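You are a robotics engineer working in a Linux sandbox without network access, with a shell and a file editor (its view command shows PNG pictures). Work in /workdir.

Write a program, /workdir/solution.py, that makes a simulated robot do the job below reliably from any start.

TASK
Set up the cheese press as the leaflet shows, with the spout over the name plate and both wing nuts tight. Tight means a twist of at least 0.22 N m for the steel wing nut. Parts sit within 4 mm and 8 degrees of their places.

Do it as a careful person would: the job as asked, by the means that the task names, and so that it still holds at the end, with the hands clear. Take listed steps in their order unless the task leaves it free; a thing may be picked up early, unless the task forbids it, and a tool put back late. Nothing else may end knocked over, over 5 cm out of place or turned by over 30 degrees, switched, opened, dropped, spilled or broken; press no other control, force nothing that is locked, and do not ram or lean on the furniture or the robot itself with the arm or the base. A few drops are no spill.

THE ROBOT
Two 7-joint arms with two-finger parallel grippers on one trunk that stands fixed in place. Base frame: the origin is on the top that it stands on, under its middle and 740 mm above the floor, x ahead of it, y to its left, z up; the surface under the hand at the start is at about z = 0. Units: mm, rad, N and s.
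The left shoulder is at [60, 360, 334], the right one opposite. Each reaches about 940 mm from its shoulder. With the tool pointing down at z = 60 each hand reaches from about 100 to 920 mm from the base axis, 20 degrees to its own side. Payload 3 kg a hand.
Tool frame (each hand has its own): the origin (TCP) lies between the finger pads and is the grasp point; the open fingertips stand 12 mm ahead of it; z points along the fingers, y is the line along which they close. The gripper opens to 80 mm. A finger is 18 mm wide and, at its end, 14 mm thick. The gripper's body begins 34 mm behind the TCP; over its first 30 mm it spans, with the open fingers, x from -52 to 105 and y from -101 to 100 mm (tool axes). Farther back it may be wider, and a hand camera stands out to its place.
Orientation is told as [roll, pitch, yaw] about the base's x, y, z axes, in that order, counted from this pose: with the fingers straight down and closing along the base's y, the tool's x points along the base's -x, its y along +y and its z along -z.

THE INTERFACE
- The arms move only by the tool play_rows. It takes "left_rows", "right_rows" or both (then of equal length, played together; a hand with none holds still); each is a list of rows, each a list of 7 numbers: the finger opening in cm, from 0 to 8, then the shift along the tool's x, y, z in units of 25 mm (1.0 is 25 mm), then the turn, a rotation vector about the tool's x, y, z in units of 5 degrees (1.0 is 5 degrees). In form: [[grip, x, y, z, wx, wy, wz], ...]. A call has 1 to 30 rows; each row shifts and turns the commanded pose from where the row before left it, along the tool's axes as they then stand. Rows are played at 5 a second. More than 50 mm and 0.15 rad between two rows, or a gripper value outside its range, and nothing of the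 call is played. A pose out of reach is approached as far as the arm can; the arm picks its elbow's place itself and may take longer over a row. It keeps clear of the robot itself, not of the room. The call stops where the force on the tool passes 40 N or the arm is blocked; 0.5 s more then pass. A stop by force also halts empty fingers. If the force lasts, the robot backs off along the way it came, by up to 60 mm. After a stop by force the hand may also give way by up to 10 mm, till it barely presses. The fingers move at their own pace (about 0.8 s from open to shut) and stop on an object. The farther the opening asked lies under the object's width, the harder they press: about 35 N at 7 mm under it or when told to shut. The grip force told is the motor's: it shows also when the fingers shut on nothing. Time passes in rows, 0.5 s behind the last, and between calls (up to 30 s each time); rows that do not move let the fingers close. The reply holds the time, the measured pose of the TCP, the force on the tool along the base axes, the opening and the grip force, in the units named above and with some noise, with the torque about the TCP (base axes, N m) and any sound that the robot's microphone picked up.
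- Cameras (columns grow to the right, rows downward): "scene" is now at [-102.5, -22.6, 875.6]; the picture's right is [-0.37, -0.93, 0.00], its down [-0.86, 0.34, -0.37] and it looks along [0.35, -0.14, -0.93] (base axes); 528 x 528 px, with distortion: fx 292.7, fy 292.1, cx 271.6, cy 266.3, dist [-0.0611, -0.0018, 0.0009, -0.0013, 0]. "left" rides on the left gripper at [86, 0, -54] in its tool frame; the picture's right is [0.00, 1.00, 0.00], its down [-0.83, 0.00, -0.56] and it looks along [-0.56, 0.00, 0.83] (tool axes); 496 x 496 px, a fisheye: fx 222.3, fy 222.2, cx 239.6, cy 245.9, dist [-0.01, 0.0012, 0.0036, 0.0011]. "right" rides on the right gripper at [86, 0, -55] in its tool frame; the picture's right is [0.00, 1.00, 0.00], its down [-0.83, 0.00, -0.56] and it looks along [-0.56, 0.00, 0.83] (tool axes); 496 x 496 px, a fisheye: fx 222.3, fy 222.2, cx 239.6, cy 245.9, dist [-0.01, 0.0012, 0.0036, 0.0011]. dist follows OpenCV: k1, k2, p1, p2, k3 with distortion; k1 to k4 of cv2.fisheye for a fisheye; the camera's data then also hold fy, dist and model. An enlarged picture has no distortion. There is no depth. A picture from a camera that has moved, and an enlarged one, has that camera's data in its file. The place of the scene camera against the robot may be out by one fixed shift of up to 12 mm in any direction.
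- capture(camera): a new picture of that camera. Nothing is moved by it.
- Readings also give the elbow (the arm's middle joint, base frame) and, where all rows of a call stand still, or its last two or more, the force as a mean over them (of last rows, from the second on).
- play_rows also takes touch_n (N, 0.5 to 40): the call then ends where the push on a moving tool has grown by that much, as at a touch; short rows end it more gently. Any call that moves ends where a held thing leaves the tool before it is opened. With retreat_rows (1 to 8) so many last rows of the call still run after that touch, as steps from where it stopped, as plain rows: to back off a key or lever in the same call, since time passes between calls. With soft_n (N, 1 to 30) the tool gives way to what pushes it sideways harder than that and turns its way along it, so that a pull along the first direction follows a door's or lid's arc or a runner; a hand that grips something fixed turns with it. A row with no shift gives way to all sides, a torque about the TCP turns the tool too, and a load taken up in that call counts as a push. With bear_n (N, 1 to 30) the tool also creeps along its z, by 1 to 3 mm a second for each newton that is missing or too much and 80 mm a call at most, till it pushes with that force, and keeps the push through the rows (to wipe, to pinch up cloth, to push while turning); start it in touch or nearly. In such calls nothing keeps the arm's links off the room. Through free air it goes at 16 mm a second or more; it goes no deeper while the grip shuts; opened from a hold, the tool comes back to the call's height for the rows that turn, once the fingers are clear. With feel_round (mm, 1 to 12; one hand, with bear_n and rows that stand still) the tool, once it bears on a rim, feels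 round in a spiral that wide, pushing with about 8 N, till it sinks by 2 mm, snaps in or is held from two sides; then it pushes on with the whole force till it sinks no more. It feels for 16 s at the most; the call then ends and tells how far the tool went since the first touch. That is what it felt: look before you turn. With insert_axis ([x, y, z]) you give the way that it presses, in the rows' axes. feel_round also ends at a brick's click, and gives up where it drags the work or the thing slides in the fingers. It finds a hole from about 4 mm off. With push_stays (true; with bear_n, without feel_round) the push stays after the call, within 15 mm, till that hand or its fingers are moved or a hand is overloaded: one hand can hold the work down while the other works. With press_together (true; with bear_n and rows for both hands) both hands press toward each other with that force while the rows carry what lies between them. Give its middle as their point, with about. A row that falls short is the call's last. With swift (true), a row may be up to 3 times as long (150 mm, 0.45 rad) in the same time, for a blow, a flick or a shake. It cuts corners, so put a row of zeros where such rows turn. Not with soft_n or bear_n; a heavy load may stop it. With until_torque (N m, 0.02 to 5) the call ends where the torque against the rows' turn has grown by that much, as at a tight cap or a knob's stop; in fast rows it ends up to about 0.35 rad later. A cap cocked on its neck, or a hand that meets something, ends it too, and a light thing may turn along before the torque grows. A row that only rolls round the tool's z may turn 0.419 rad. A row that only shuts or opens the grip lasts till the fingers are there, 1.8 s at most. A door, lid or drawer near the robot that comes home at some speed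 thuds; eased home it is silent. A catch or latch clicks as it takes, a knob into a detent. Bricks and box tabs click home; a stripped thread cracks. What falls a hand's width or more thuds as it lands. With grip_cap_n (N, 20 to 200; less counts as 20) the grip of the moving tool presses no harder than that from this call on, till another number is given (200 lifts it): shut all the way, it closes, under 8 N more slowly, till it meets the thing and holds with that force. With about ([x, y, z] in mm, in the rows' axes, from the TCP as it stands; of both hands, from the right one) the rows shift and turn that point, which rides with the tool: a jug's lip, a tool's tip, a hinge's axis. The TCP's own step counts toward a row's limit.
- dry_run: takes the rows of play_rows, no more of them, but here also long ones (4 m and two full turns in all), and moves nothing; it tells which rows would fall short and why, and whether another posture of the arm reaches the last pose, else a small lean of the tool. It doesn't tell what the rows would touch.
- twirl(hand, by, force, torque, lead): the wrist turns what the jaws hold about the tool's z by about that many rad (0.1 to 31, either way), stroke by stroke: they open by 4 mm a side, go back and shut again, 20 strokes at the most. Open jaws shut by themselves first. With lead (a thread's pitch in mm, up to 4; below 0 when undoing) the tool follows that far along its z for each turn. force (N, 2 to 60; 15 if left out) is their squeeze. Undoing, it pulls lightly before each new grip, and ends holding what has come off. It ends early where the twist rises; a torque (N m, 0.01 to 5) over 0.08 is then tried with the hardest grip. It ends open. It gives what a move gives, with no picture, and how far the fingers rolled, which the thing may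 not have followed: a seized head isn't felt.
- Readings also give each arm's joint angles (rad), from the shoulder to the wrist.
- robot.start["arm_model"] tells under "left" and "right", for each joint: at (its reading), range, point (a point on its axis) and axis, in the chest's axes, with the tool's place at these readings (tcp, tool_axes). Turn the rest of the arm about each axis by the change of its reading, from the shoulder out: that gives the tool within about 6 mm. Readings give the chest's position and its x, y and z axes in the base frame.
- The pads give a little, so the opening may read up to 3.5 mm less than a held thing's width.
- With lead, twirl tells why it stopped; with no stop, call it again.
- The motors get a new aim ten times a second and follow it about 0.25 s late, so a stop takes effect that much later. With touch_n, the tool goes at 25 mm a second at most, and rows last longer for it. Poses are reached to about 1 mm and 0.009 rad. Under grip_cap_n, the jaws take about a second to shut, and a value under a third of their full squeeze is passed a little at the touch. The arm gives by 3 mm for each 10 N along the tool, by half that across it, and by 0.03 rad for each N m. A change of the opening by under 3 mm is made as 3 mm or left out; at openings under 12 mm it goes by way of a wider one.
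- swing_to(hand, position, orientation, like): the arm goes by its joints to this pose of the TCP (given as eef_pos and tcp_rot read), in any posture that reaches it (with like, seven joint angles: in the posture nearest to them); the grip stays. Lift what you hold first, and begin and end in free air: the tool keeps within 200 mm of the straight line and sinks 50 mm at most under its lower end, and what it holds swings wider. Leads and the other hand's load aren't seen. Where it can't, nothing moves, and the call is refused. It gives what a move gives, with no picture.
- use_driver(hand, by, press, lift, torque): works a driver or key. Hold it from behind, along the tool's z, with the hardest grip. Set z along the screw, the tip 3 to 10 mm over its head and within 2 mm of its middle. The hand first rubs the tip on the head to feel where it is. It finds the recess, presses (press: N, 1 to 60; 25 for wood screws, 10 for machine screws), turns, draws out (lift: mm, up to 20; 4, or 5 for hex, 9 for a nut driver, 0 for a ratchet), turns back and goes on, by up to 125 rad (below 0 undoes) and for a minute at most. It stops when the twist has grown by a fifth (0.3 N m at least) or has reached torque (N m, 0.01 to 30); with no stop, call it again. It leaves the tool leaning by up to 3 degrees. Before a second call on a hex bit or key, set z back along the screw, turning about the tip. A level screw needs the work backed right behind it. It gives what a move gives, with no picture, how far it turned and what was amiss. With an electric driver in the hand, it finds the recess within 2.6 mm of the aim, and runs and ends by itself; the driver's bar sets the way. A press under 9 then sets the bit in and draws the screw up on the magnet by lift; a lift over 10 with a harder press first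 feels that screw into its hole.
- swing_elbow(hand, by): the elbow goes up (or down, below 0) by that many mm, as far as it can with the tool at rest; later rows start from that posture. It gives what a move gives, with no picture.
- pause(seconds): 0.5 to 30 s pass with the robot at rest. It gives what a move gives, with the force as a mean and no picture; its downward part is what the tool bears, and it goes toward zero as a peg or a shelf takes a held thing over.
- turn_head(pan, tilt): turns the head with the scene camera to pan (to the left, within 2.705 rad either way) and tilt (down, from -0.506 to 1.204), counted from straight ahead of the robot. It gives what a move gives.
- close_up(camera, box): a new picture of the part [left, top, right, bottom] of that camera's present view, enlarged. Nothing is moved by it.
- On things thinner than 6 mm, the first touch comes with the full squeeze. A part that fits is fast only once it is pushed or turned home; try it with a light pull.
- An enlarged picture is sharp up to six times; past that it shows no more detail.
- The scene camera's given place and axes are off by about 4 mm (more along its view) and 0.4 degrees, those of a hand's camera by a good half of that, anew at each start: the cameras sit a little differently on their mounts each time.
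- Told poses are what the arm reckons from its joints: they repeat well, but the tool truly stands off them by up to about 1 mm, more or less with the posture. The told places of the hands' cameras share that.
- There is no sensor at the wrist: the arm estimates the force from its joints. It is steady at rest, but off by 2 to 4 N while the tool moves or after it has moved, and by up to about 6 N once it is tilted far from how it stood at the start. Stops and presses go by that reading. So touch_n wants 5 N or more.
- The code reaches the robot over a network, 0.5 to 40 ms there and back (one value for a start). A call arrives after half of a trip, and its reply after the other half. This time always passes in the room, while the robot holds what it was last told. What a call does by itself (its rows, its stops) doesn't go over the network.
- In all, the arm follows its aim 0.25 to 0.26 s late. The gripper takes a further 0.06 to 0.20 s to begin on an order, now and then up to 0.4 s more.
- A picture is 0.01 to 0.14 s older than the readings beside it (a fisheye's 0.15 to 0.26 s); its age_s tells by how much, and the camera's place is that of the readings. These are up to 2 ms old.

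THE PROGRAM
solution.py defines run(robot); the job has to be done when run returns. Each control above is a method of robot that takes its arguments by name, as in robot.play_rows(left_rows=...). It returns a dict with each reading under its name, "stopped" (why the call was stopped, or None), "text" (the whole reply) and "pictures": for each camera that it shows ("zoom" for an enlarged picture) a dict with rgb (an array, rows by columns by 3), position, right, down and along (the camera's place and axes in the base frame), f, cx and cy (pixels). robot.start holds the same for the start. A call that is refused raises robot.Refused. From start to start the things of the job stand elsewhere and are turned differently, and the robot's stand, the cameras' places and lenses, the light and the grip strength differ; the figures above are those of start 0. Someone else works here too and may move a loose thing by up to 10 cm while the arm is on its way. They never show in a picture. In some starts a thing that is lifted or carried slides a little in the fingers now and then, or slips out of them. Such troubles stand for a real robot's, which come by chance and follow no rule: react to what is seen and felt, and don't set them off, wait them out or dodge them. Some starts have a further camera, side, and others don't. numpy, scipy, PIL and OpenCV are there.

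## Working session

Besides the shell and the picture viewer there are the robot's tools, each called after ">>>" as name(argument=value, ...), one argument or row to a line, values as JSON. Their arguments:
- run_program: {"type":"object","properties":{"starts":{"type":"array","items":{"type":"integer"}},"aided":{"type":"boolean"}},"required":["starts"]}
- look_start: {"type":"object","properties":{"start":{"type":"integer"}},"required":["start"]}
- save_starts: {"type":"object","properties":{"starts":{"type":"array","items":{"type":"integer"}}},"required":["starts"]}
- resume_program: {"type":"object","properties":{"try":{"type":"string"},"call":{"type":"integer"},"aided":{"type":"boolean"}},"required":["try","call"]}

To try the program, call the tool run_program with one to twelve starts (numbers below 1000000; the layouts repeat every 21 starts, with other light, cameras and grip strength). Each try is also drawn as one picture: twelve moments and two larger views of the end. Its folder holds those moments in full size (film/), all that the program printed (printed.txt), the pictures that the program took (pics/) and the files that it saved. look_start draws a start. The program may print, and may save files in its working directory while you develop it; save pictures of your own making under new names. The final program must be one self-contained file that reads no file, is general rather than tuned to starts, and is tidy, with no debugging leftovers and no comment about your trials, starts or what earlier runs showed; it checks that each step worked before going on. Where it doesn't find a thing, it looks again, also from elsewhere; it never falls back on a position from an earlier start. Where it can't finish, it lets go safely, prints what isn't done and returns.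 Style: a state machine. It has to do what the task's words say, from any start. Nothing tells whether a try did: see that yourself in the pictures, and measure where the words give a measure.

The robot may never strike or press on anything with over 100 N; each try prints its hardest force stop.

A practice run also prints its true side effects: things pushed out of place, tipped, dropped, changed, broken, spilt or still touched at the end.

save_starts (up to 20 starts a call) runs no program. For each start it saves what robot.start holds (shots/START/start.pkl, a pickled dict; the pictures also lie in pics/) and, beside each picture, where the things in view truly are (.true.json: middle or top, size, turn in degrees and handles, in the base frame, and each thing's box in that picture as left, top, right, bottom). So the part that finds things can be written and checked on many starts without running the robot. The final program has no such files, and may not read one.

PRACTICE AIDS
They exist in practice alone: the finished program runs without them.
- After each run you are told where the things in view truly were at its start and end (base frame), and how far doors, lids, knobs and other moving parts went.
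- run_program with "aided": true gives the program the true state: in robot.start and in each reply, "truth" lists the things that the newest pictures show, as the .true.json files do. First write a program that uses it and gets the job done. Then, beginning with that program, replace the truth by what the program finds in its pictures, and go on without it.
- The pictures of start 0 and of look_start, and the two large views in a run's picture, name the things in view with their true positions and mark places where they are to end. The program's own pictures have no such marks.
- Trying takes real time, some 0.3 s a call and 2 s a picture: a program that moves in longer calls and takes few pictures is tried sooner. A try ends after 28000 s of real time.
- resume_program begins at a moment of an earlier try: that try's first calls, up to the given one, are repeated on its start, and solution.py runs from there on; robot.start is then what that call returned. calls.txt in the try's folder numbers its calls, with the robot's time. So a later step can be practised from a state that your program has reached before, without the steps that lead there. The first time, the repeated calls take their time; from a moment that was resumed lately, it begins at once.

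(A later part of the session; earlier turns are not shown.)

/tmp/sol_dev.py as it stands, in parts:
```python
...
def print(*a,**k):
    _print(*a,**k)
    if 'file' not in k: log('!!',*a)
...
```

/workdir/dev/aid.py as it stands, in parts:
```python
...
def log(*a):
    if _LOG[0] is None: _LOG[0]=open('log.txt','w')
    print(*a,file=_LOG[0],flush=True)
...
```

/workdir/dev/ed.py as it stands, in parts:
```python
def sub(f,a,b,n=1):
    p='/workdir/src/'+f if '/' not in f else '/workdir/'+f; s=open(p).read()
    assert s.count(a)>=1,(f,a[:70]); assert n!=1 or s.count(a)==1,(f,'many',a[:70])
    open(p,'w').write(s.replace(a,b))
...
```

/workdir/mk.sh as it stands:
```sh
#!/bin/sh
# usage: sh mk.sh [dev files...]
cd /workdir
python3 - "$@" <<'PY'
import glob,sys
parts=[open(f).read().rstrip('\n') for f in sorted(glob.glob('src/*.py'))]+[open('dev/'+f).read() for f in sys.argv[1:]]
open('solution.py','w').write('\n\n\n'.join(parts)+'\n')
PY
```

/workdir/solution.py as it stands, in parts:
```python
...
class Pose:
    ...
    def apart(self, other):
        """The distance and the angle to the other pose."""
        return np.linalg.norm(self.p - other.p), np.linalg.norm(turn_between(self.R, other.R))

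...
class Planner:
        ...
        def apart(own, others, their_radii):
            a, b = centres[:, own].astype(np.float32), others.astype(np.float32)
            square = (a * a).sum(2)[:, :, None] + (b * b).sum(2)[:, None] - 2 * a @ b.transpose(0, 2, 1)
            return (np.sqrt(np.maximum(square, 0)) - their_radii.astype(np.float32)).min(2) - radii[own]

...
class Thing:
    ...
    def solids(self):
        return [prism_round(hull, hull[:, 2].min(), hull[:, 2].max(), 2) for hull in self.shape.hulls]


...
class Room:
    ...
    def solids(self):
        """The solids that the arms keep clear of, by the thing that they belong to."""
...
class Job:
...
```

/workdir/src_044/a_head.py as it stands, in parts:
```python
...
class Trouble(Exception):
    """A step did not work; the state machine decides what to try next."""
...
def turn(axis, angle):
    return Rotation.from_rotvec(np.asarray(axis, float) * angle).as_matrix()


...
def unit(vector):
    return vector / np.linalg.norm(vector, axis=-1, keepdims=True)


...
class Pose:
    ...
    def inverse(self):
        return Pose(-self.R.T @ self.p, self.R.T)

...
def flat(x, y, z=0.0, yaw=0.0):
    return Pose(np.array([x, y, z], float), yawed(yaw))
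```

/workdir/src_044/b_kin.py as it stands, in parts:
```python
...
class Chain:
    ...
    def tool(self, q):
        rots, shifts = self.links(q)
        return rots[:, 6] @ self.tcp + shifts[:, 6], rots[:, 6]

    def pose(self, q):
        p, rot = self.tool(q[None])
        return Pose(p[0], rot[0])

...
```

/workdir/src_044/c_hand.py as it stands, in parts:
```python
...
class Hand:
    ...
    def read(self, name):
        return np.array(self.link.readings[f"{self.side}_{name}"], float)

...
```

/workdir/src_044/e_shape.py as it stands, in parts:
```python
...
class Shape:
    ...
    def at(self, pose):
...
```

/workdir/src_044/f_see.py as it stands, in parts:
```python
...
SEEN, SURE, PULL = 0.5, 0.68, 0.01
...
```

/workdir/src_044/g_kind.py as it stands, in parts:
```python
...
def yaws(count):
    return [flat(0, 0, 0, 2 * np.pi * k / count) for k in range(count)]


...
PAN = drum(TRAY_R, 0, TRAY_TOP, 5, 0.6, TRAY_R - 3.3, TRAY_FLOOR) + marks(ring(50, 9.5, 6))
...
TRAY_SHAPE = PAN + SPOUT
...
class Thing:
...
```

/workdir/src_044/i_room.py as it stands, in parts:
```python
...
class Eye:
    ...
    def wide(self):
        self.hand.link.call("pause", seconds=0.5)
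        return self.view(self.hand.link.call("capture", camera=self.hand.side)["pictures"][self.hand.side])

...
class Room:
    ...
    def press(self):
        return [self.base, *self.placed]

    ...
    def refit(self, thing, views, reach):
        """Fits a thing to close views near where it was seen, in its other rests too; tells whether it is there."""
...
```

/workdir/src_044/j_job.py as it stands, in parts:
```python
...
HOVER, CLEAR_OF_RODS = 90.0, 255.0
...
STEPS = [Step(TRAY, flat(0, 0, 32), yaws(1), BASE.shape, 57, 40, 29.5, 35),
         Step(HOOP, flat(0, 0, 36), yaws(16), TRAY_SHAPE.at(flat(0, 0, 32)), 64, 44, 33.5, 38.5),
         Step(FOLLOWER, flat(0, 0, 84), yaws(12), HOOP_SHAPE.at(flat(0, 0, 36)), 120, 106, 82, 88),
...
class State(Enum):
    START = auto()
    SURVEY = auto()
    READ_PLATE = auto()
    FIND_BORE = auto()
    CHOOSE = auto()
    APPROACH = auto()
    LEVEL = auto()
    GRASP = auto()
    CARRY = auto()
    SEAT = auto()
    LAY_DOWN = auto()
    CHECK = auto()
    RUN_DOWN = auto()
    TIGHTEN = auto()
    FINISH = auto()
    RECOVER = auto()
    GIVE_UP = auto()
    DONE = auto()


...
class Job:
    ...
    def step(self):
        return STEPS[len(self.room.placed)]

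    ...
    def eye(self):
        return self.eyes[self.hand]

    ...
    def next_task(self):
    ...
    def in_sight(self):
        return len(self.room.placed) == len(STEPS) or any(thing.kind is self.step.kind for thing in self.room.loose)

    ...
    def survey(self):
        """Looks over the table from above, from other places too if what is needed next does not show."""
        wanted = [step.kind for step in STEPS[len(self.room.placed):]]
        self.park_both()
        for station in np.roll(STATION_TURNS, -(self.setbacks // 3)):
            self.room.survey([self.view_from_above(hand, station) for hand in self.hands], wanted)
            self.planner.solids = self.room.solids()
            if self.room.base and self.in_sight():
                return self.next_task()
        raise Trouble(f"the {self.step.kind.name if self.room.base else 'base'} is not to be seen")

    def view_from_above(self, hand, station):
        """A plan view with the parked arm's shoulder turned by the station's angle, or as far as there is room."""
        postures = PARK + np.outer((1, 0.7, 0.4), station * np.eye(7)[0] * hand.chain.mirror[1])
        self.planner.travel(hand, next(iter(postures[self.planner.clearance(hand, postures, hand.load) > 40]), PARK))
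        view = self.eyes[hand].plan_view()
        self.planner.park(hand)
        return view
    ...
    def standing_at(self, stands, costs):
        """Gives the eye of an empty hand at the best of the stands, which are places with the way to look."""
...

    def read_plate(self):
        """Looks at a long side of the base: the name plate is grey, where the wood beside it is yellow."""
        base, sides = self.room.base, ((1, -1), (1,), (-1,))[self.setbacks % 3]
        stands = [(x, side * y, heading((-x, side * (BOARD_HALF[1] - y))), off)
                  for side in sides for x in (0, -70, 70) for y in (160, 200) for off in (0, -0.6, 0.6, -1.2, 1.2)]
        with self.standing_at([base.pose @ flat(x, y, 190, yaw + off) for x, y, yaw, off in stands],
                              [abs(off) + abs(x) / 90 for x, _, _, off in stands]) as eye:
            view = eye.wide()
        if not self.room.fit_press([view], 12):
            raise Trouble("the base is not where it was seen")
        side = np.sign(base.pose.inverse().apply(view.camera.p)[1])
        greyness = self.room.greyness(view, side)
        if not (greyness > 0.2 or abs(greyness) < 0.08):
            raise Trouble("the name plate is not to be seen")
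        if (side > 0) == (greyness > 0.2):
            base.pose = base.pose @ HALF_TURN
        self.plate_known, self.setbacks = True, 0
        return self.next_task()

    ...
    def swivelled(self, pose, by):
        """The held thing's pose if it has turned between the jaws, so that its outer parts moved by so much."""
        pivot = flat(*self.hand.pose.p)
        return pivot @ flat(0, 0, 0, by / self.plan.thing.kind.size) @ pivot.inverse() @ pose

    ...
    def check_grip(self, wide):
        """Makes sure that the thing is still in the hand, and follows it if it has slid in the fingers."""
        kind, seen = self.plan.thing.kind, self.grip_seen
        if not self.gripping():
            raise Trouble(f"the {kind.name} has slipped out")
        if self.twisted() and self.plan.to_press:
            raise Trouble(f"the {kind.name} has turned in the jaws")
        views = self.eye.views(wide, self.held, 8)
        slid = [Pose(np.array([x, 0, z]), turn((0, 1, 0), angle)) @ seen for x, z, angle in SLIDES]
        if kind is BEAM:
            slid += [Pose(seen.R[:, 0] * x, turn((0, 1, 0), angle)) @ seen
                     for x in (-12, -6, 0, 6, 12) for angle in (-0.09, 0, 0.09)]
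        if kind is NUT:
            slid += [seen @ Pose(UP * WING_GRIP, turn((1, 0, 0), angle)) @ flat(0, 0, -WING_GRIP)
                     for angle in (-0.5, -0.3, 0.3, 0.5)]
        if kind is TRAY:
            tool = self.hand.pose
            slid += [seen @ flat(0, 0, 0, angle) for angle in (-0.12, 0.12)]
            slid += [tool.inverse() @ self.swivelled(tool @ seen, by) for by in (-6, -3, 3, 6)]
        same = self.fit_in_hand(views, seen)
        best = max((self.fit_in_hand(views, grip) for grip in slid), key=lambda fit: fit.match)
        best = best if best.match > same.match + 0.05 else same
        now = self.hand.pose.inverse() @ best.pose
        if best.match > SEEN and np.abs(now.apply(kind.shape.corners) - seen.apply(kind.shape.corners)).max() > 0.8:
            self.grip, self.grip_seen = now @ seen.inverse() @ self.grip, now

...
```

```bash
cd /workdir && cat dev/res.py dev/resume.py dev/aid.py
```

```text
# usage: python3 dev/res.py RUN CALL  -> writes dev/resume.py
import pickle,sys
S=pickle.load(open(f'/workdir/runs/{sys.argv[1]}/states.pkl','rb'))
if len(sys.argv)<3: print([(n,s) for n,s,_ in S]); sys.exit()
s=[s for s in S if s[0]==int(sys.argv[2]) and (len(sys.argv)<4 or s[1]==sys.argv[3])][0]
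open('/workdir/dev/resume.py','w').write('RESUME=_pickle.loads(%r)\n'%pickle.dumps(s)); print(s[:2])
import time as _time, pickle as _pickle
np.set_printoptions(precision=2,suppress=True,linewidth=200)
_LOG=[None]; _N=[0]; _P=[0]; _REC=[]; _SNAP=[]; _JOB=[None]; _ST=['']
KINDS={'cheese press leaflet':LEAFLET,'press base':BASE,'drip tray':TRAY,'curd hoop':HOOP,'press beam':BEAM,'follower disc':FOLLOWER,'press spring':SPRING,'steel wing nut':NUT,'pusher block':PUSHER}
BYNAME={k.name:k for k in KINDS.values()}
def log(*a):
    if _LOG[0] is None: _LOG[0]=open('log.txt','w')
    print(*a,file=_LOG[0],flush=True)
_print=print
def print(*a,**k):
    _print(*a,**k)
    if 'file' not in k: log('!!',*a)
_call=Link.call
def _logged(self,name,**kw):
    _N[0]+=1
    try: r=_call(self,name,**kw)
    except Trouble as e:
        log('  #%d'%_N[0],name,'REFUSED',e,kw if name=='swing_to' else ''); raise
    if r.get('truth'): self.truth=r['truth']
    if name in('capture','close_up'):
        _P[0]+=1; log('  #%d pic %d %s'%(_N[0],_P[0],kw))
        _REC.append(dict(tag=_ST[0],call=_N[0],cam=kw['camera'],zoom=name=='close_up',truth=r.get('truth'),snap=snapshot(_JOB[0]),readings={k:v for k,v in self.readings.items() if k.startswith(('left_','right_'))}))
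    h=kw.get('hand') or ('left' if 'left_rows' in kw else 'right' if 'right_rows' in kw else None)
    if h and h+'_eef_pos' in r:
        ex=[l[:130] for l in r['text'].split('\n') if not l.startswith(('stops so far','left_','right_','chest','head','time','left joints','right joints'))]
        opt={k:v for k,v in kw.items() if k not in('left_rows','right_rows','hand','position','orientation','like')}
        log('  #%d %s %s t%.1f p%s r%s F%s T%s g%.1f/%.0f'%(_N[0],name[:5],h[0],r['time'],r[h+'_eef_pos'],r[h+'_tcp_rot'],r[h+'_wrist_force'],r[h+'_wrist_torque'],r[h+'_finger_gap'],r[h+'_grasp_force']),opt or '',ex or '', 'qerr %.2f'%np.abs(np.array(r[h+'_joint angles'])-kw['like']).max() if 'like' in kw else '',np.array(r[h+'_joint angles']) if 'like' in kw else '')
    return r
Link.call=_logged
def _pp(p): return None if p is None else (p.p.tolist(),p.R.tolist())
def _up(p): return None if p is None else Pose(np.array(p[0]),np.array(p[1]))
def _tp(t): return None if t is None else (t.kind.name,_pp(t.pose),t.on_press)
def _tu(t): return None if t is None else Thing(BYNAME[t[0]],_up(t[1]),1.0,t[2])
def snapshot(j):
    r=j.room; p=j.plan
    return dict(table=r.table,leaflet=_tp(r.leaflet),base=_tp(r.base),clutter=[tuple(map(float,c)) for c in r.clutter],loose=[_tp(t) for t in r.loose],placed=[_tp(t) for t in r.placed],
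      doubted=[(k.name,q.tolist()) for k,q in r.doubted],shift=[j.eyes[h].shift.tolist() for h in j.hands],opening=[h.opening for h in j.hands],aims=[_pp(h.aim) for h in j.hands],
      flags={k:(list(v) if isinstance(v,list) else v) for k,v in vars(j).items() if isinstance(v,(bool,int,float)) or k=='to_tighten'},poses={k:_pp(getattr(j,k)) for k in('aim','grip','grip_seen')},
      plan=p and dict(thing=_tp(p.thing),index=r.loose.index(p.thing) if p.thing in r.loose else None,pose=_pp(p.pose),grasp=_pp(p.grasp),side=p.pick.hand.side,pick=p.pick.entry.tolist(),idle=p.pick.idle.tolist(),put=p.put.entry.tolist(),to_press=p.to_press))
def restore(j,s):
    r=j.room; r.table=s['table']; r.leaflet=_tu(s['leaflet']); r.base=_tu(s['base']); r.clutter=list(s['clutter']); r.loose=[_tu(t) for t in s['loose']]; r.placed=[_tu(t) for t in s['placed']]
    r.doubted=[(BYNAME[k],np.array(q)) for k,q in s['doubted']]
    for h,sh,o,a in zip(j.hands,s['shift'],s['opening'],s['aims']): j.eyes[h].shift=np.array(sh); h.opening=o; h.aim=_up(a); h.load=Load(h.gap)
    for k,v in s['flags'].items(): setattr(j,k,v)
    for k,v in s['poses'].items(): setattr(j,k,_up(v))
    p=s['plan']
    if p:
        h=next(h for h in j.hands if h.side==p['side']); t=_tu(p['thing']) if p['index'] is None else r.loose[p['index']]
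        j.plan=Plan(0,next(x for x in STEPS[len(r.placed):] if x.kind is t.kind) if len(r.placed)<9 else STEPS[-1],t,_up(p['pose']),_up(p['grasp']),Reach(h,0,np.array(p['pick']),np.array(p['idle']),0),Reach(h,0,np.array(p['put']),np.array(p['idle']),0),p['to_press'])
        if j.grip: h.load=t.kind.load(j.grip,h.gap)
    j.planner.solids=r.solids()
def vs(kind,pose):
    T=[t for t in getattr(_JOB[0].link,'truth',None) or [] if KINDS.get(t['name']) is kind]; m=pose.apply(kind.middle)
    if not T: return 'at %s'%m.round(1)
    t=min(T,key=lambda t:np.linalg.norm(t['centre']-m))
    return 'at %s err %s yaw %.0f/%s tilt %.0f/%s'%(m.round(1),(m-t['centre']).round(1),np.degrees(pose.yaw),t['yaw'],np.degrees(np.arccos(np.clip(pose.R[2,2],-1,1))),t['tilt'])
def _wrap(cls,name,after):
    f=getattr(cls,name)
    def g(self,*a,**k):
        r=f(self,*a,**k); after(self,r,*a); return r
    setattr(cls,name,g)
_LAST=[None]
_refine=refine
def refine(*a,**k):
    _LAST[0]=_refine(*a,**k); return _LAST[0]
_locate=locate
def locate(shape,guesses,views,reach,*a,**k):
    f=_locate(shape,guesses,views,reach,*a,**k); _LAST[0]=f
    if _ST[0]!='survey': log('   locate m%.2f n%.0f moved %s %.1fdeg'%(f.match,f.count,(f.pose.p-guesses[0].p).round(1),np.degrees(wrap(f.pose.yaw-guesses[0].yaw))))
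    return f
_wrap(Room,'refit',lambda s,r,t,*a:log('=refit',t.kind.name,r,'m%.2f n%.0f'%(_LAST[0].match,_LAST[0].count),vs(t.kind,t.pose)))
_wrap(Room,'fit_press',lambda s,r,*a:log('=press',r,vs(BASE,s.base.pose)))
_wrap(Room,'greyness',lambda s,r,v,side:log('=grey',side,r))
_wrap(Room,'survey',lambda s,r,*a:[log('=found',t.kind.name,'%.2f'%t.match,vs(t.kind,t.pose)) for t in s.things]+[log('=clutter',s.table,np.array(s.clutter).round(0).tolist())])
_wrap(Job,'fit_in_hand',lambda s,r,*a:_FH.append(round(float(r.match),2)))
_FH=[]
def _gl(s,r,*a):
    log('=grip',s.plan.thing.kind.name,_FH,s.grip.p.round(1),vs(s.plan.thing.kind,s.hand.pose@s.grip)); _FH.clear()
_wrap(Job,'check_grip',_gl)
_wrap(Job,'let_in',lambda s,r,*a:log('=let_in',s.step.kind.name,r,'foot %.1f'%s.hand.pose.apply(s.grip.p)[2]))
_wrap(Job,'fork_over',lambda s,r,n:log('=nut',vs(NUT,n.pose),'z %.1f'%n.pose.p[2]))
_wrap(Fork,'stroke',lambda s,r,*a:log('=stroke',a,'%.2f'%r[0],r[1],'z %.1f'%s.nut.pose.p[2]))
_wrap(Job,'choose',lambda s,r:log('=plan',s.plan.thing.kind.name,s.hand.side,'cost %.1f (%.1f %.1f)'%(s.plan.cost,s.plan.pick.cost,s.plan.put.cost),'press' if s.plan.to_press else 'RELAY','grasp',s.plan.grasp.p.round(0),'lean %.2f'%np.arccos(-s.plan.grasp.R[2,2]),s.plan.pick.entry,s.plan.put.entry))
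def _state(name):
    f=getattr(Job,name)
    def g(self):
        _ST[0]=name; _SNAP.append((_N[0],name,snapshot(self))); t=_time.process_time()
        log('STATE',name,'call',_N[0],'t%.0f'%self.link.readings['time'],'placed',len(self.room.placed),'setbacks',self.setbacks)
        try: return f(self)
        finally: log('   cpu %s %.1f'%(name,_time.process_time()-t))
    setattr(Job,name,g)
for _s in State:
    if _s is not State.DONE: _state(_s.name.lower())
RANGES=[[-2.86234, 2.86234], [-1.72788, 1.72788], [-2.86234, 2.86234], [0.10472, 3.03687], [-2.86234, 2.86234], [-0.57596, 3.12414], [-3.64774, 2.07694]]
RESUME=None
def _dump():
    _pickle.dump(_REC,open('rec.pkl','wb')); _pickle.dump(_SNAP,open('states.pkl','wb'))
def guard(seconds):
    import threading,os,sys
    def stop():
        _print('GUARD: out of real time',flush=True); _dump()
        import faulthandler; faulthandler.dump_traceback(file=sys.stdout); sys.stdout.flush(); os._exit(3)
    t=threading.Timer(seconds,stop); t.daemon=True; t.start()
GUARD=3600
def run(robot):
    guard(GUARD)
    robot.start.setdefault('arm_model',{h:{'range':RANGES} for h in('left','right')})
    job=_JOB[0]=Job(robot); job.link.truth=robot.start.get('truth')
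    if RESUME:
        _N[0],name,snap=RESUME; restore(job,snap); job.start=lambda:State[name.upper()]
    try: job.run()
    finally:
        _dump()
        if robot.start.get('truth') is not None: log('END',[(t['name'],t['centre'],t['yaw'],t['tilt']) for t in job.link.call('capture',camera='scene')['truth']])cat: dev/resume.py: No such file or directory
```

```bash
cd /workdir && for s in 147 150; do echo == $s; grep -E '^(!!|STATE|=refit|=let_in)' runs/044_start$s/log.txt | sed -n 1,60p | cut -c1-170; done; grep -n "^SEEN\|SEEN, \|SURE" src/f_see.py | head -5; sed -n '/^class Thing/,/^def /p' src/g_kind.py src/h_find.py
```

```text
== 147
STATE start call 0 t0 placed 0 setbacks 0
STATE survey call 13 t12 placed 0 setbacks 0
STATE read_plate call 31 t18 placed 0 setbacks 0
STATE choose call 38 t39 placed 0 setbacks 0
STATE approach call 38 t39 placed 0 setbacks 0
=refit drip tray True m0.94 n27 at [143.6 158.4  10. ]
=refit drip tray True m0.86 n38 at [143.6 158.3  10. ]
STATE grasp call 51 t57 placed 0 setbacks 0
!! grasp: the right arm was hindered: stopped in row 4 (right hand): the held thing left the tool; the commanded pose is now the measured one
STATE recover call 61 t67 placed 0 setbacks 1
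STATE survey call 64 t72 placed 0 setbacks 1
STATE choose call 84 t81 placed 0 setbacks 1
STATE approach call 84 t81 placed 0 setbacks 1
=refit drip tray True m0.93 n27 at [149.4 157.   10. ]
=refit drip tray False m0.23 n206 at [149.4 157.   10. ]
!! approach: the drip tray is not where it was seen
STATE recover call 95 t100 placed 0 setbacks 2
STATE survey call 97 t106 placed 0 setbacks 2
STATE choose call 116 t114 placed 0 setbacks 2
STATE approach call 116 t114 placed 0 setbacks 2
=refit drip tray True m0.83 n27 at [101.8 184.6  10. ]
=refit drip tray True m0.75 n43 at [102.5 184.7  10. ]
STATE grasp call 127 t136 placed 0 setbacks 2
STATE carry call 135 t146 placed 0 setbacks 2
STATE seat call 143 t154 placed 0 setbacks 2
=let_in drip tray True foot 31.4
STATE check call 160 t170 placed 0 setbacks 2
=refit drip tray True m0.90 n40 at [298.5 -94.3  42. ]
STATE choose call 164 t174 placed 1 setbacks 0
STATE approach call 164 t174 placed 1 setbacks 0
=refit curd hoop True m0.37 n138 at [523.2 -26.9  37.5]
=refit curd hoop True m0.36 n76 at [522.5 -27.   37.5]
STATE grasp call 177 t191 placed 1 setbacks 0
STATE carry call 185 t200 placed 1 setbacks 0
STATE seat call 188 t203 placed 1 setbacks 0
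=let_in curd hoop False foot 39.0
=let_in curd hoop False foot 38.7
=let_in curd hoop False foot 39.2
=let_in curd hoop False foot 39.5
=let_in curd hoop False foot 39.0
=let_in curd hoop False foot 39.2
=let_in curd hoop False foot 39.0
!! seat: the curd hoop does not go in
STATE recover call 301 t306 placed 1 setbacks 1
STATE carry call 303 t311 placed 1 setbacks 1
STATE seat call 306 t313 placed 1 setbacks 1
=let_in curd hoop False foot 39.3
=let_in curd hoop False foot 39.6
=let_in curd hoop False foot 39.5
=let_in curd hoop False foot 39.2
=let_in curd hoop False foot 39.3
=let_in curd hoop False foot 39.3
=let_in curd hoop False foot 39.3
!! seat: the curd hoop does not go in
STATE recover call 419 t416 placed 1 setbacks 2
STATE carry call 421 t421 placed 1 setbacks 2
STATE lay_down call 425 t427 placed 1 setbacks 2
STATE survey call 434 t437 placed 1 setbacks 2
STATE choose call 452 t446 placed 1 setbacks 2
STATE approach call 452 t446 placed 1 setbacks 2
== 150
STATE start call 0 t0 placed 0 setbacks 0
STATE survey call 14 t14 placed 0 setbacks 0
STATE read_plate call 32 t20 placed 0 setbacks 0
STATE choose call 39 t38 placed 0 setbacks 0
STATE approach call 39 t38 placed 0 setbacks 0
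=refit drip tray True m0.86 n31 at [344.4 408.2  10. ]
=refit drip tray True m0.92 n58 at [343.6 408.5  10. ]
STATE grasp call 50 t50 placed 0 setbacks 0
STATE carry call 58 t59 placed 0 setbacks 0
STATE seat call 68 t69 placed 0 setbacks 0
=let_in drip tray False foot 38.7
=let_in drip tray False foot 40.4
=let_in drip tray False foot 39.4
=let_in drip tray False foot 39.3
=let_in drip tray False foot 39.0
=let_in drip tray False foot 41.3
=let_in drip tray False foot 39.0
!! seat: the drip tray does not go in
STATE recover call 177 t163 placed 0 setbacks 1
STATE carry call 179 t169 placed 0 setbacks 1
STATE seat call 183 t171 placed 0 setbacks 1
=let_in drip tray False foot 41.2
=let_in drip tray False foot 42.8
=let_in drip tray False foot 40.9
=let_in drip tray False foot 41.2
=let_in drip tray False foot 42.8
=let_in drip tray False foot 42.0
=let_in drip tray False foot 41.3
!! seat: the drip tray does not go in
STATE recover call 289 t263 placed 0 setbacks 2
STATE carry call 291 t267 placed 0 setbacks 2
!! carry: the drip tray has slipped out
STATE recover call 293 t268 placed 0 setbacks 3
STATE survey call 296 t273 placed 0 setbacks 3
!! survey: the drip tray is not to be seen
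STATE recover call 354 t318 placed 0 setbacks 4
STATE survey call 355 t326 placed 0 setbacks 4
!! survey: the drip tray is not to be seen
STATE recover call 411 t365 placed 0 setbacks 5
STATE survey call 412 t374 placed 0 setbacks 5
!! survey: the drip tray is not to be seen
STATE recover call 468 t413 placed 0 setbacks 6
STATE survey call 469 t422 placed 0 setbacks 6
!! survey: the drip tray is not to be seen
STATE recover call 526 t461 placed 0 setbacks 7
STATE survey call 527 t469 placed 0 setbacks 7
!! survey: the drip tray is not to be seen
STATE recover call 584 t507 placed 0 setbacks 8
STATE survey call 585 t515 placed 0 setbacks 8
!! survey: the drip tray is not to be seen
STATE recover call 641 t556 placed 0 setbacks 9
STATE survey call 642 t564 placed 0 setbacks 9
STATE choose call 658 t568 placed 0 setbacks 9
STATE approach call 658 t568 placed 0 setbacks 9
=refit drip tray False m0.28 n208 at [410.9 -81.5  10. ]
!! approach: the drip tray is not where it was seen
STATE give_up call 664 t583 placed 0 setbacks 10
!! Not done: the drip tray is not in place; the curd hoop is not in place; the follower is not in place; the pusher is not in place; the beam is not in place; the spring 
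84:SEEN, SURE, PULL = 0.5, 0.68, 0.01
class Thing:
    kind: Kind
    pose: Pose
    match: float = 1.0
    on_press: bool = False

    @property
    def shape(self):
        return self.kind.shape.at(self.pose)

    @property
    def middle(self):
        return self.pose.apply(self.kind.middle)

    @property
    def lying(self):
        return abs(self.pose.R[2, 2]) < 0.9

    @property
    def toppled_hoop(self):
        return self.kind is HOOP and self.lying

    @property
    def roll(self):
        """How far a lying wing nut has rolled onto one wing."""
        return np.arctan(self.pose.R[2, 0] / self.pose.R[2, 1]) if self.kind is NUT and self.lying else 0.0

    @property
    def level_pose(self):
        return self.pose @ flat(0, 0, 0, -self.roll)

    @property
    def solids(self):
        return [prism_round(hull, hull[:, 2].min(), hull[:, 2].max(), 2) for hull in self.shape.hulls]


# ---------------------------------------------------------------------------------------------
# Finding the things on the table
# ---------------------------------------------------------------------------------------------
TABLE_X, TABLE_LENGTH, WALL_GAP = (-80.0, 775.0), 1395.0, 56.0
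CELL, SMALL = 3, 40.0
ROBOT_SHAPE = drum(62, 0, 140, 99) + drum(40, 0, 450, 99) + together(
    (box((-95, 85), (-100, 100), (0, 40), 99) + drum(78, 0, 140, 99).at(flat(50, 0))
     + drum(68, 0, 450, 99).at(flat(60, 0))).at(flat(0, y)) for y in (-360, 360))


def likeness(tone, colour):
```

```bash
cd /workdir && grep -E '^(!!|STATE|=refit|=let_in)' runs/044_start147/log.txt | sed -n 60,130p | cut -c1-170; python3 dev/res.py 044_start147 | tr -d "'" | cut -c1-2500; grep -n "least_match" src/*.py | head; sed -n '/^class Kind/,/^class Thing/p' src/g_kind.py | tail -60
```

```text
STATE approach call 452 t446 placed 1 setbacks 2
=refit curd hoop True m0.34 n138 at [532.    0.9  37.5]
=refit curd hoop True m0.35 n75 at [531.9   0.5  37.5]
STATE grasp call 463 t464 placed 1 setbacks 2
!! grasp: the left arm was hindered: stopped in row 5 (left hand): the held thing left the tool; the commanded pose is now the measured one
STATE recover call 471 t472 placed 1 setbacks 3
STATE survey call 474 t477 placed 1 setbacks 3
STATE choose call 496 t491 placed 1 setbacks 3
STATE approach call 496 t491 placed 1 setbacks 3
=refit curd hoop True m0.35 n138 at [542.9  15.1  37.5]
=refit curd hoop True m0.30 n90 at [542.5  14.9  37.5]
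STATE grasp call 507 t511 placed 1 setbacks 3
STATE carry call 516 t521 placed 1 setbacks 3
STATE seat call 519 t523 placed 1 setbacks 3
=let_in curd hoop False foot 39.4
=let_in curd hoop False foot 39.6
=let_in curd hoop False foot 39.5
=let_in curd hoop False foot 39.4
=let_in curd hoop False foot 39.1
=let_in curd hoop False foot 39.5
=let_in curd hoop False foot 39.2
!! seat: the curd hoop does not go in
STATE recover call 632 t626 placed 1 setbacks 4
STATE carry call 634 t630 placed 1 setbacks 4
STATE lay_down call 638 t634 placed 1 setbacks 4
STATE survey call 645 t642 placed 1 setbacks 4
STATE choose call 667 t657 placed 1 setbacks 4
STATE approach call 667 t657 placed 1 setbacks 4
=refit curd hoop True m0.36 n138 at [530.5 -29.9  37.5]
=refit curd hoop True m0.34 n90 at [530.1 -29.8  37.5]
STATE grasp call 678 t676 placed 1 setbacks 4
STATE carry call 687 t686 placed 1 setbacks 4
STATE seat call 690 t689 placed 1 setbacks 4
=let_in curd hoop False foot 39.0
=let_in curd hoop False foot 39.0
=let_in curd hoop False foot 39.4
=let_in curd hoop False foot 38.8
=let_in curd hoop True foot 38.4
STATE check call 772 t764 placed 1 setbacks 4
=refit curd hoop False m0.47 n125 at [312.6 -88.9  73.5]
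!! check: the curd hoop is not seen at its place
STATE recover call 776 t768 placed 1 setbacks 5
STATE survey call 778 t772 placed 1 setbacks 5
!! survey: the curd hoop is not to be seen
STATE recover call 835 t810 placed 1 setbacks 6
STATE survey call 836 t818 placed 1 setbacks 6
STATE choose call 856 t830 placed 1 setbacks 6
!! choose: no arm can move the curd hoop
STATE recover call 856 t830 placed 1 setbacks 7
STATE survey call 857 t838 placed 1 setbacks 7
!! survey: the curd hoop is not to be seen
STATE recover call 913 t876 placed 1 setbacks 8
STATE survey call 914 t887 placed 1 setbacks 8
!! survey: the curd hoop is not to be seen
STATE recover call 970 t925 placed 1 setbacks 9
STATE survey call 971 t933 placed 1 setbacks 9
STATE choose call 1027 t974 placed 1 setbacks 9
!! choose: no arm can move the curd hoop
STATE give_up call 1027 t974 placed 1 setbacks 10
!! Not done: the curd hoop is not in place; the follower is not in place; the pusher is not in place; the beam is not in place; the spring is not in place; the spring is 
[(0, start), (13, survey), (31, read_plate), (38, choose), (38, approach), (51, grasp), (61, recover), (64, survey), (84, choose), (84, approach), (95, recover), (97, survey), (116, choose), (116, approach), (127, grasp), (135, carry), (143, seat), (160, check), (164, choose), (164, approach), (177, grasp), (185, carry), (188, seat), (301, recover), (303, carry), (306, seat), (419, recover), (421, carry), (425, lay_down), (434, survey), (452, choose), (452, approach), (463, grasp), (471, recover), (474, survey), (496, choose), (496, approach), (507, grasp), (516, carry), (519, seat), (632, recover), (634, carry), (638, lay_down), (645, survey), (667, choose), (667, approach), (678, grasp), (687, carry), (690, seat), (772, check), (776, recover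), (778, survey), (835, recover), (836, survey), (856, choose), (856, recover), (857, survey), (913, recover), (914, survey), (970, recover), (971, survey), (1027, choose), (1027, give_up)]
src/g_kind.py:40:    It may be tipped by tilt while it is carried, and counts as seen if a fit matches by least_match.
src/g_kind.py:52:    least_match: float = SEEN
src/i_room.py:149:        if fit.match < kind.least_match * 0.9 ** doubts:
src/j_job.py:527:        if in_hand.match < thing.kind.least_match - 0.1 - 0.08 * self.setbacks:


def leaflet_shape():
    to_card = Pose(NONE, np.array([[0, 0, 1], [1, 0, 0], [0, 1, 0]], float))
    return slab([(-96.5, 0), (96.5, 0), (66, 265)], -209, 209, 12).at(to_card)


ROD = drum(ROD_R, BOARD_TOP, ROD_TOP, 8, 1).at(flat(ROD_X, 0))
BOARD = box((-BOARD_HALF[0], BOARD_HALF[0]), (-BOARD_HALF[1], BOARD_HALF[1]), (0, BOARD_TOP), 6, 2.2)
WING_OUTLINE = [(7.3, 11.5), (8.3, 3), (15.2, 4.7), (20.8, 12.5), (20.8, 20.4), (15.7, 22.9), (11.4, 20.4)]
PAN = drum(TRAY_R, 0, TRAY_TOP, 5, 0.6, TRAY_R - 3.3, TRAY_FLOOR) + marks(ring(50, 9.5, 6))
SPOUT = drum(4.7, TRAY_R, SPOUT_END, 2).at(ON_SIDE.shifted(UP * 10.5))
TRAY_SHAPE = PAN + SPOUT
HOOP_SHAPE = drum(HOOP_R, 0, HOOP_TOP, 5, 0, HOOP_R - HOOP_WALL, CURD_TOP)
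FOLLOWER_SHAPE = drum(DISC_R, 0, DISC_TOP, 4, 0.5) + drum(KNOB_R, DISC_TOP, KNOB_TOP, 3, 3)
PUSHER_BORE = marks(ring(KNOB_R + 1, 0, 2, -1, -1))
PUSHER_SHAPE = drum(PUSHER_R, 0, PUSHER_TOP, 2.5, 1) + PUSHER_BORE
BEAM_HOLE = marks(ring(BEAM_HOLE_R, BEAM_TOP, 1.5, -1), ring(BEAM_HOLE_R, 0, 1.5, -1, -1))
BEAM_SHAPE = (box((-BEAM_HALF[0], BEAM_HALF[0]), (-BEAM_HALF[1], BEAM_HALF[1]), (0, BEAM_TOP), 4)
              + twice(BEAM_HOLE.at(flat(ROD_X, 0))))
SPRING_SHAPE = drum(SPRING_R, 0, SPRING_TOP, 1.5, 0, SPRING_BORE_R, -5) + marks(ring(SPRING_BORE_R, 0, 1.5, -1, -1))
NUT_SHAPE = drum(BOSS_R, 0, BOSS_TOP, 2, 1) + twice(slab(WING_OUTLINE, -1, 1, 2.1).at(ON_SIDE))
ROD_END = drum(ROD_R - 0.1, ROD_TOP - 17, ROD_TOP - 0.15, 1.2, 1)
ROD_END.edges = ROD_END.edges[ROD_END.edges[:, 8] >= 0]
NUT_ON_SIDE = resting(NUT_SHAPE, ON_SIDE.R, 2 * np.pi)
ON_WINGS = resting(NUT_SHAPE, turn((1, 0, 0), 0.5) @ ON_SIDE.R, 2 * np.pi)
LEANS = (0.0, 0.3, -0.3, 0.55, -0.55, 0.8, -0.8, 1.0, -1.0, 1.25, -1.25, 1.57, -1.57)

LEAFLET = Kind("leaflet", leaflet_shape(), WHITE, [Rest(ORIGIN, 2 * np.pi)])
BASE = Kind("base", BOARD + twice(ROD), WOOD, [Rest(ORIGIN, np.pi)])
TRAY = Kind("drip tray", TRAY_SHAPE, METAL, [Rest(ORIGIN, 2 * np.pi)], [ORIGIN],
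            rim_pinches(range(-60, 136, 15), 1) + rim_pinches(range(45, 241, 15), -1)
            + spare(rim_pinches(range(150, 241, 15), 1) + rim_pinches(range(-60, 31, 15), -1)),
            16, (1.5, 7), balls(18, circle(50, 10, 8), [(0, -80, 10)]), 0.35)
HOOP = Kind("curd hoop", HOOP_SHAPE, WHITE, [Rest(ORIGIN, 0), resting(HOOP_SHAPE, ON_SIDE.R, 2 * np.pi)], yaws(24),
            [grasp for yaw in (0, np.pi) for grasp in pinches((0, HOOP_R - 1.5, 70), yaw, LEANS[:9])],
            16, (1.5, 7), balls(19, circle(29, 15, 6), circle(29, 55, 6)), 0.35)
FOLLOWER = Kind("follower", FOLLOWER_SHAPE, WOOD, [Rest(ORIGIN, 0)], yaws(24),
                pinches((0, 0, 30), 0, LEANS[:5]) + spare(pinches((0, 0, 30), 0, LEANS[5:8])),
                45, (20, 26), balls(14, circle(30, 10, 6)), 0.9)
PUSHER = Kind("pusher", PUSHER_SHAPE, REDWOOD, [Rest(ORIGIN, 0), resting(PUSHER_SHAPE, ON_SIDE.R, 2 * np.pi)],
              yaws(24), pinches((0, 0, 41), 0, LEANS), 66, (37, 44), balls(25, [(0, 0, 18)]), 0.9)
BEAM = Kind("beam", BEAM_SHAPE, WOOD, [Rest(ORIGIN, np.pi), resting(BEAM_SHAPE, ON_SIDE.R, np.pi)],
            [spin @ face for spin in yaws(2) for face in (ORIGIN, end_for_end(BEAM_TOP))],
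            beam_pinches((0, -45, 45), 0, 17, 5, 18) + spare(beam_pinches(range(-80, 81, 40), 0, 17, 7, 30))
            + spare(beam_pinches((0, -45, 45), -BEAM_TOP / 2, 12, 5, 18), ON_SIDE),
            58, (19, 37), balls(19, [(x, 0, 11) for x in range(-96, 97, 24)]), 0.6, SURE)
SPRING = Kind("spring", SPRING_SHAPE, GREEN, [Rest(ORIGIN, 0), resting(SPRING_SHAPE, ON_SIDE.R, np.pi)],
              [spin @ end for spin in yaws(24) for end in (ORIGIN, end_for_end(SPRING_TOP))],
              pinches((0, 0, 23), 0, LEANS, 1), 34, (14, 20), balls(11, [(0, 0, 9)]))
NUT = Kind("wing nut", NUT_SHAPE, METAL,
           [NUT_ON_SIDE, *(resting(NUT_SHAPE, turn((0, 1, 0), roll) @ ON_SIDE.R, 2 * np.pi) for roll in (0.37, -0.37)),
            Rest(ORIGIN, np.pi), ON_WINGS], yaws(2),
           pinches((0, 0, WING_GRIP), np.pi / 2, LEANS, 1) + tip_pinches()
           + nut_pinches(NUT_ON_SIDE.pose) + nut_pinches(ON_WINGS.pose) + nut_pinches(ORIGIN),
           56, (11, 44), balls(10, [(0, 0, 7)]))


@dataclass(eq=False)
class Thing:
```

```bash
cd /workdir && cat runs/044_start*/log.txt | grep '^=found' | awk '{m=""; for(i=2;i<=NF;i++){ if($i ~ /^[01]\.[0-9][0-9]$/){m=$i;break}; k=(i==2?$i:k" "$i)}; print k"|"m}' | python3 -c "
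import sys,collections,numpy as np
d=collections.defaultdict(list)
for l in sys.stdin:
    k,m=l.strip().split('|'); d[k].append(float(m))
for k,v in d.items(): print(k,len(v),np.percentile(v,[0,5,10,25,50,90]).round(2))
"
cat > /tmp/e.py <<'EOF'
exec(open('/workdir/dev/ed.py').read())
sub('j_job.py',"yaws(16), TRAY_SHAPE.at(flat(0, 0, 32)), 64","yaws(16), PAN.at(flat(0, 0, 32)), 64")
sub('j_job.py',"""            slid += [tool.inverse() @ self.swivelled(tool @ seen, by) for by in (-6, -3, 3, 6)]
""","""            slid += [tool.inverse() @ self.swivelled(tool @ seen, by) for by in (-6, -3, 3, 6)]
            slid += [Pose(np.array([x, 0.0, z]), turn(unit(np.cross(seen.R[:, 2], seen.p)), sag)) @ seen
                     for x in (-4, 0, 4) for z in (0, 4, 8) for sag in (0.04, 0.08, 0.12, 0.17)]
""")
sub('j_job.py',"""            if self.room.base and self.in_sight():
                return self.next_task()
        raise Trouble(f"the {self.step.kind.name if self.room.base else 'base'} is not to be seen")
""","""            if self.room.base and self.in_sight():
                break
        if self.plate_known and self.setbacks and wanted:
            plain = [thing for thing in self.room.loose if thing.kind is wanted[0] and thing.match > SEEN]
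            if len(plain) < wanted.count(wanted[0]):
                return State.SEARCH_PRESS
        if not (self.room.base and self.in_sight()):
            raise Trouble(f"the {self.step.kind.name if self.room.base else 'base'} is not to be seen")
        return self.next_task()
""")
sub('j_job.py',"""    def read_plate(self):
""","""    def search_press(self):
        \"\"\"A part that does not show plainly on the table may have been left on the press.\"\"\"
        thing = Thing(self.step.kind, self.room.base.pose @ self.step.seat, on_press=True)
        stands = [flat(*thing.pose.p[:2], CLEAR_OF_RODS + 25) @ spin @ flat(-40, 0) for spin in yaws(8)]
        with self.standing_at(stands, [0.0] * len(stands)) as eye:
            views = eye.views(eye.wide(), thing.shape, 20)
        if self.room.refit(thing, views, 20):
            self.room.loose.append(thing)
        elif not self.in_sight():
            self.room.doubted.append((thing.kind, thing.middle))
            raise Trouble(f"the {thing.kind.name} is not to be seen")
        return State.CHOOSE

    def read_plate(self):
""")
sub('j_job.py',"""    SURVEY = auto()
""","""    SURVEY = auto()
    SEARCH_PRESS = auto()
""")
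EOF
python3 /tmp/e.py && sh mk.sh && python3 dev/lint.py; awk 'length>120' src/*.py; sed -n '/^def locate/,/^def /p' src/f_see.py; ls dev
```

```text
leaflet 58 [0.56 0.57 0.58 0.65 0.72 0.79]
base 58 [0.77 0.79 0.82 0.84 0.84 0.86]
drip tray 40 [0.36 0.75 0.79 0.81 0.81 0.85]
curd hoop 47 [0.37 0.5  0.79 0.82 0.84 0.9 ]
beam 58 [0.8  0.81 0.82 0.82 0.9  0.93]
follower 58 [0.62 0.63 0.64 0.66 0.76 0.8 ]
spring 116 [0.72 0.83 0.83 0.85 0.88 0.91]
wing nut 116 [0.47 0.7  0.71 0.76 0.78 0.82]
pusher 58 [0.46 0.49 0.5  0.56 0.6  0.81]
unused: ['_', '__add__', '__matmul__', 'approach', 'check', 'find_bore', 'finish', 'give_up', 'read_plate', 'recover', 'search_press']
long: [] lines 2474
aid.py
data.py
ed.py
f.sh
kin0.py
lint.py
m2.py
m3.py
m4.py
m5.py
m6.py
mock.py
off.py
old
probe.py
pv.py
res.py
rodt.py
rv.py
shp.py
slips.py
sm.py
sv.py
t1.py
t10.py
t2.py
t3.py
t4.py
t5.py
t6.py
t7.py
t8.py
t9.py
vis.py
x_hoop.py
x_look.py
x_nut.py
x_odd.py
x_probe.py
```

```bash
cd /workdir && cat > dev/x_press.py <<'EOF'
_check=Job.check
def _probe(self,tag):
    loose=list(self.room.loose); doubted=list(self.room.doubted)
    self.planner.solids=self.room.solids()
    try:
        self.search_press()
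        log('=PROBE',tag,self.step.kind.name,'found' if len(self.room.loose)>len(loose) else 'none')
    except Trouble as e: log('=PROBE',tag,self.step.kind.name,'trouble',e)
    self.room.loose=loose; self.room.doubted=doubted
def _checked(self):
    n=len(self.room.placed); r=_check(self)
    if len(self.room.placed)>n:
        if n in (0,1,2,3,5,7):
            t=self.room.placed.pop(); self.room.loose.append(t); self.planner.solids=self.room.solids(); self.room.loose.remove(t)
            loose=list(self.room.loose)
            try:
                self.search_press(); log('=PROBE positive',self.step.kind.name,'found' if len(self.room.loose)>len(loose) else 'none', self.room.loose[-1].pose.apart(t.pose))
            except Trouble as e: log('=PROBE positive',self.step.kind.name,'trouble',e)
            self.room.loose=loose; self.room.placed.append(t)
        if n<8: _probe(self,'negative')
    return r
Job.check=_checked
Job.run_down=lambda self: State.FINISH
EOF
sh mk.sh aid.py x_press.py && python3 -c "import ast;ast.parse(open('/workdir/solution.py').read())"
```

```text
(no output)
```

>>> run_program(
  starts=[147,150],
)

```text
start 147: the program ran to its end; ended at 706 s after 761 calls; force stops 0; side effects: none; picture: runs/045_start147/film.png
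truly, at the start (base frame, mm): press base middle [311.0, -94.0, 110.0], turned -93.0 degrees; drip tray middle [141.0, 159.0, 10.0], turned -54.0 degrees; curd hoop middle [522.0, -27.0, 38.0], turned 119.0 degrees; pusher block middle [327.0, 158.0, 26.0], turned -165.0 degrees; press beam middle [407.0, -448.0, 11.0], turned 57.0 degrees; press spring middle [288.0, -387.0, 16.0], turned 48.0 degrees; press spring middle [215.0, -255.0, 16.0], turned 158.0 degrees; steel wing nut middle [142.0, -194.0, 9.0], turned -22.0 degrees; steel wing nut middle [261.0, -504.0, 9.0], turned 119.0 degrees; cheese press leaflet middle [653.0, -365.0, 133.0], turned -91.0 degrees; canning jar middle [690.0, 280.0, 84.0], turned -76.0 degrees; canning jar middle [620.0, -730.0, 63.0], turned -104.0 degrees
truly, at the end (base frame, mm): press base middle [311.0, -94.0, 110.0], turned -93.0 degrees; drip tray middle [297.0, -93.0, 42.0], turned -94.0 degrees; curd hoop middle [311.0, -95.0, 74.0], turned 78.0 degrees; follower disc middle [311.0, -93.0, 101.0], turned -62.0 degrees; pusher block middle [310.0, -94.0, 122.0], turned -141.0 degrees; press beam middle [312.0, -93.0, 159.0], turned -94.0 degrees; press spring middle [316.0, -6.0, 186.0], turned 47.0 degrees; press spring middle [306.0, -182.0, 186.0], turned 165.0 degrees; steel wing nut middle [305.0, -182.0, 221.0], turned -94.0 degrees; steel wing nut middle [316.0, -7.0, 221.0], turned -94.0 degrees
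approach: the beam is not where it was seen
seat: the rod is not where it was seen
The cheese press is set up, and both wing nuts are tight.

start 150: the program ran to its end; ended at 986 s after 972 calls; force stops 0; side effects: none; picture: runs/045_start150/film.png
truly, at the start (base frame, mm): press base middle [366.0, 195.0, 110.0], turned -93.0 degrees; drip tray middle [345.0, 408.0, 10.0], turned 92.0 degrees; curd hoop middle [397.0, -50.0, 38.0], turned -148.0 degrees; follower disc middle [417.0, -185.0, 18.0], turned 77.0 degrees; pusher block middle [508.0, 292.0, 26.0], turned -180.0 degrees; press beam middle [239.0, -79.0, 11.0], turned 97.0 degrees; press spring middle [135.0, 166.0, 16.0], turned 160.0 degrees; press spring middle [126.0, 103.0, 16.0], turned -148.0 degrees; steel wing nut middle [200.0, -295.0, 9.0], turned -141.0 degrees; steel wing nut middle [214.0, 134.0, 9.0], turned -175.0 degrees; cheese press leaflet middle [634.0, 42.0, 133.0], turned -91.0 degrees; canning jar middle [690.0, 580.0, 84.0], turned -76.0 degrees; canning jar middle [680.0, 700.0, 63.0], turned -90.0 degrees; canning jar middle [620.0, -430.0, 63.0], turned -104.0 degrees; canning jar middle [540.0, 780.0, 63.0], turned -104.0 degrees
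truly, at the end (base frame, mm): press base middle [366.0, 195.0, 110.0], turned -93.0 degrees; drip tray middle [350.0, 197.0, 42.0], turned -96.0 degrees; curd hoop middle [363.0, 195.0, 74.0], turned -132.0 degrees; follower disc middle [362.0, 195.0, 102.0], turned 78.0 degrees; pusher block middle [363.0, 195.0, 122.0], turned 117.0 degrees; press beam middle [367.0, 195.0, 173.0], turned 87.0 degrees; press spring middle [371.0, 283.0, 195.0], turned 139.0 degrees; press spring middle [263.0, 216.0, 9.0], turned 117.0 degrees; steel wing nut middle [200.0, -295.0, 9.0], turned -141.0 degrees; steel wing nut middle [409.0, -29.0, 8.0], turned 137.0 degrees
grasp: the right arm was hindered: stopped in row 5 (right hand): the held thing left the tool; the commanded pose is now the measured one
carry: the right arm was hindered: stopped (right hand): the held thing left the tool; the commanded pose is now the measured one
choose: no arm can move the spring
choose: no arm can move the spring
approach: the spring is not where it was seen
choose: no arm can move the spring
choose: no arm can move the spring
choose: no arm can move the spring
grasp: the fingers do not get round the spring
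approach: the spring is not where it was seen
search_press: the spring is not to be seen
search_press: the spring is not to be seen
Not done: the spring is not in place; the wing nut is not in place; the wing nut is not in place; the wing nuts are not known to be tight
```

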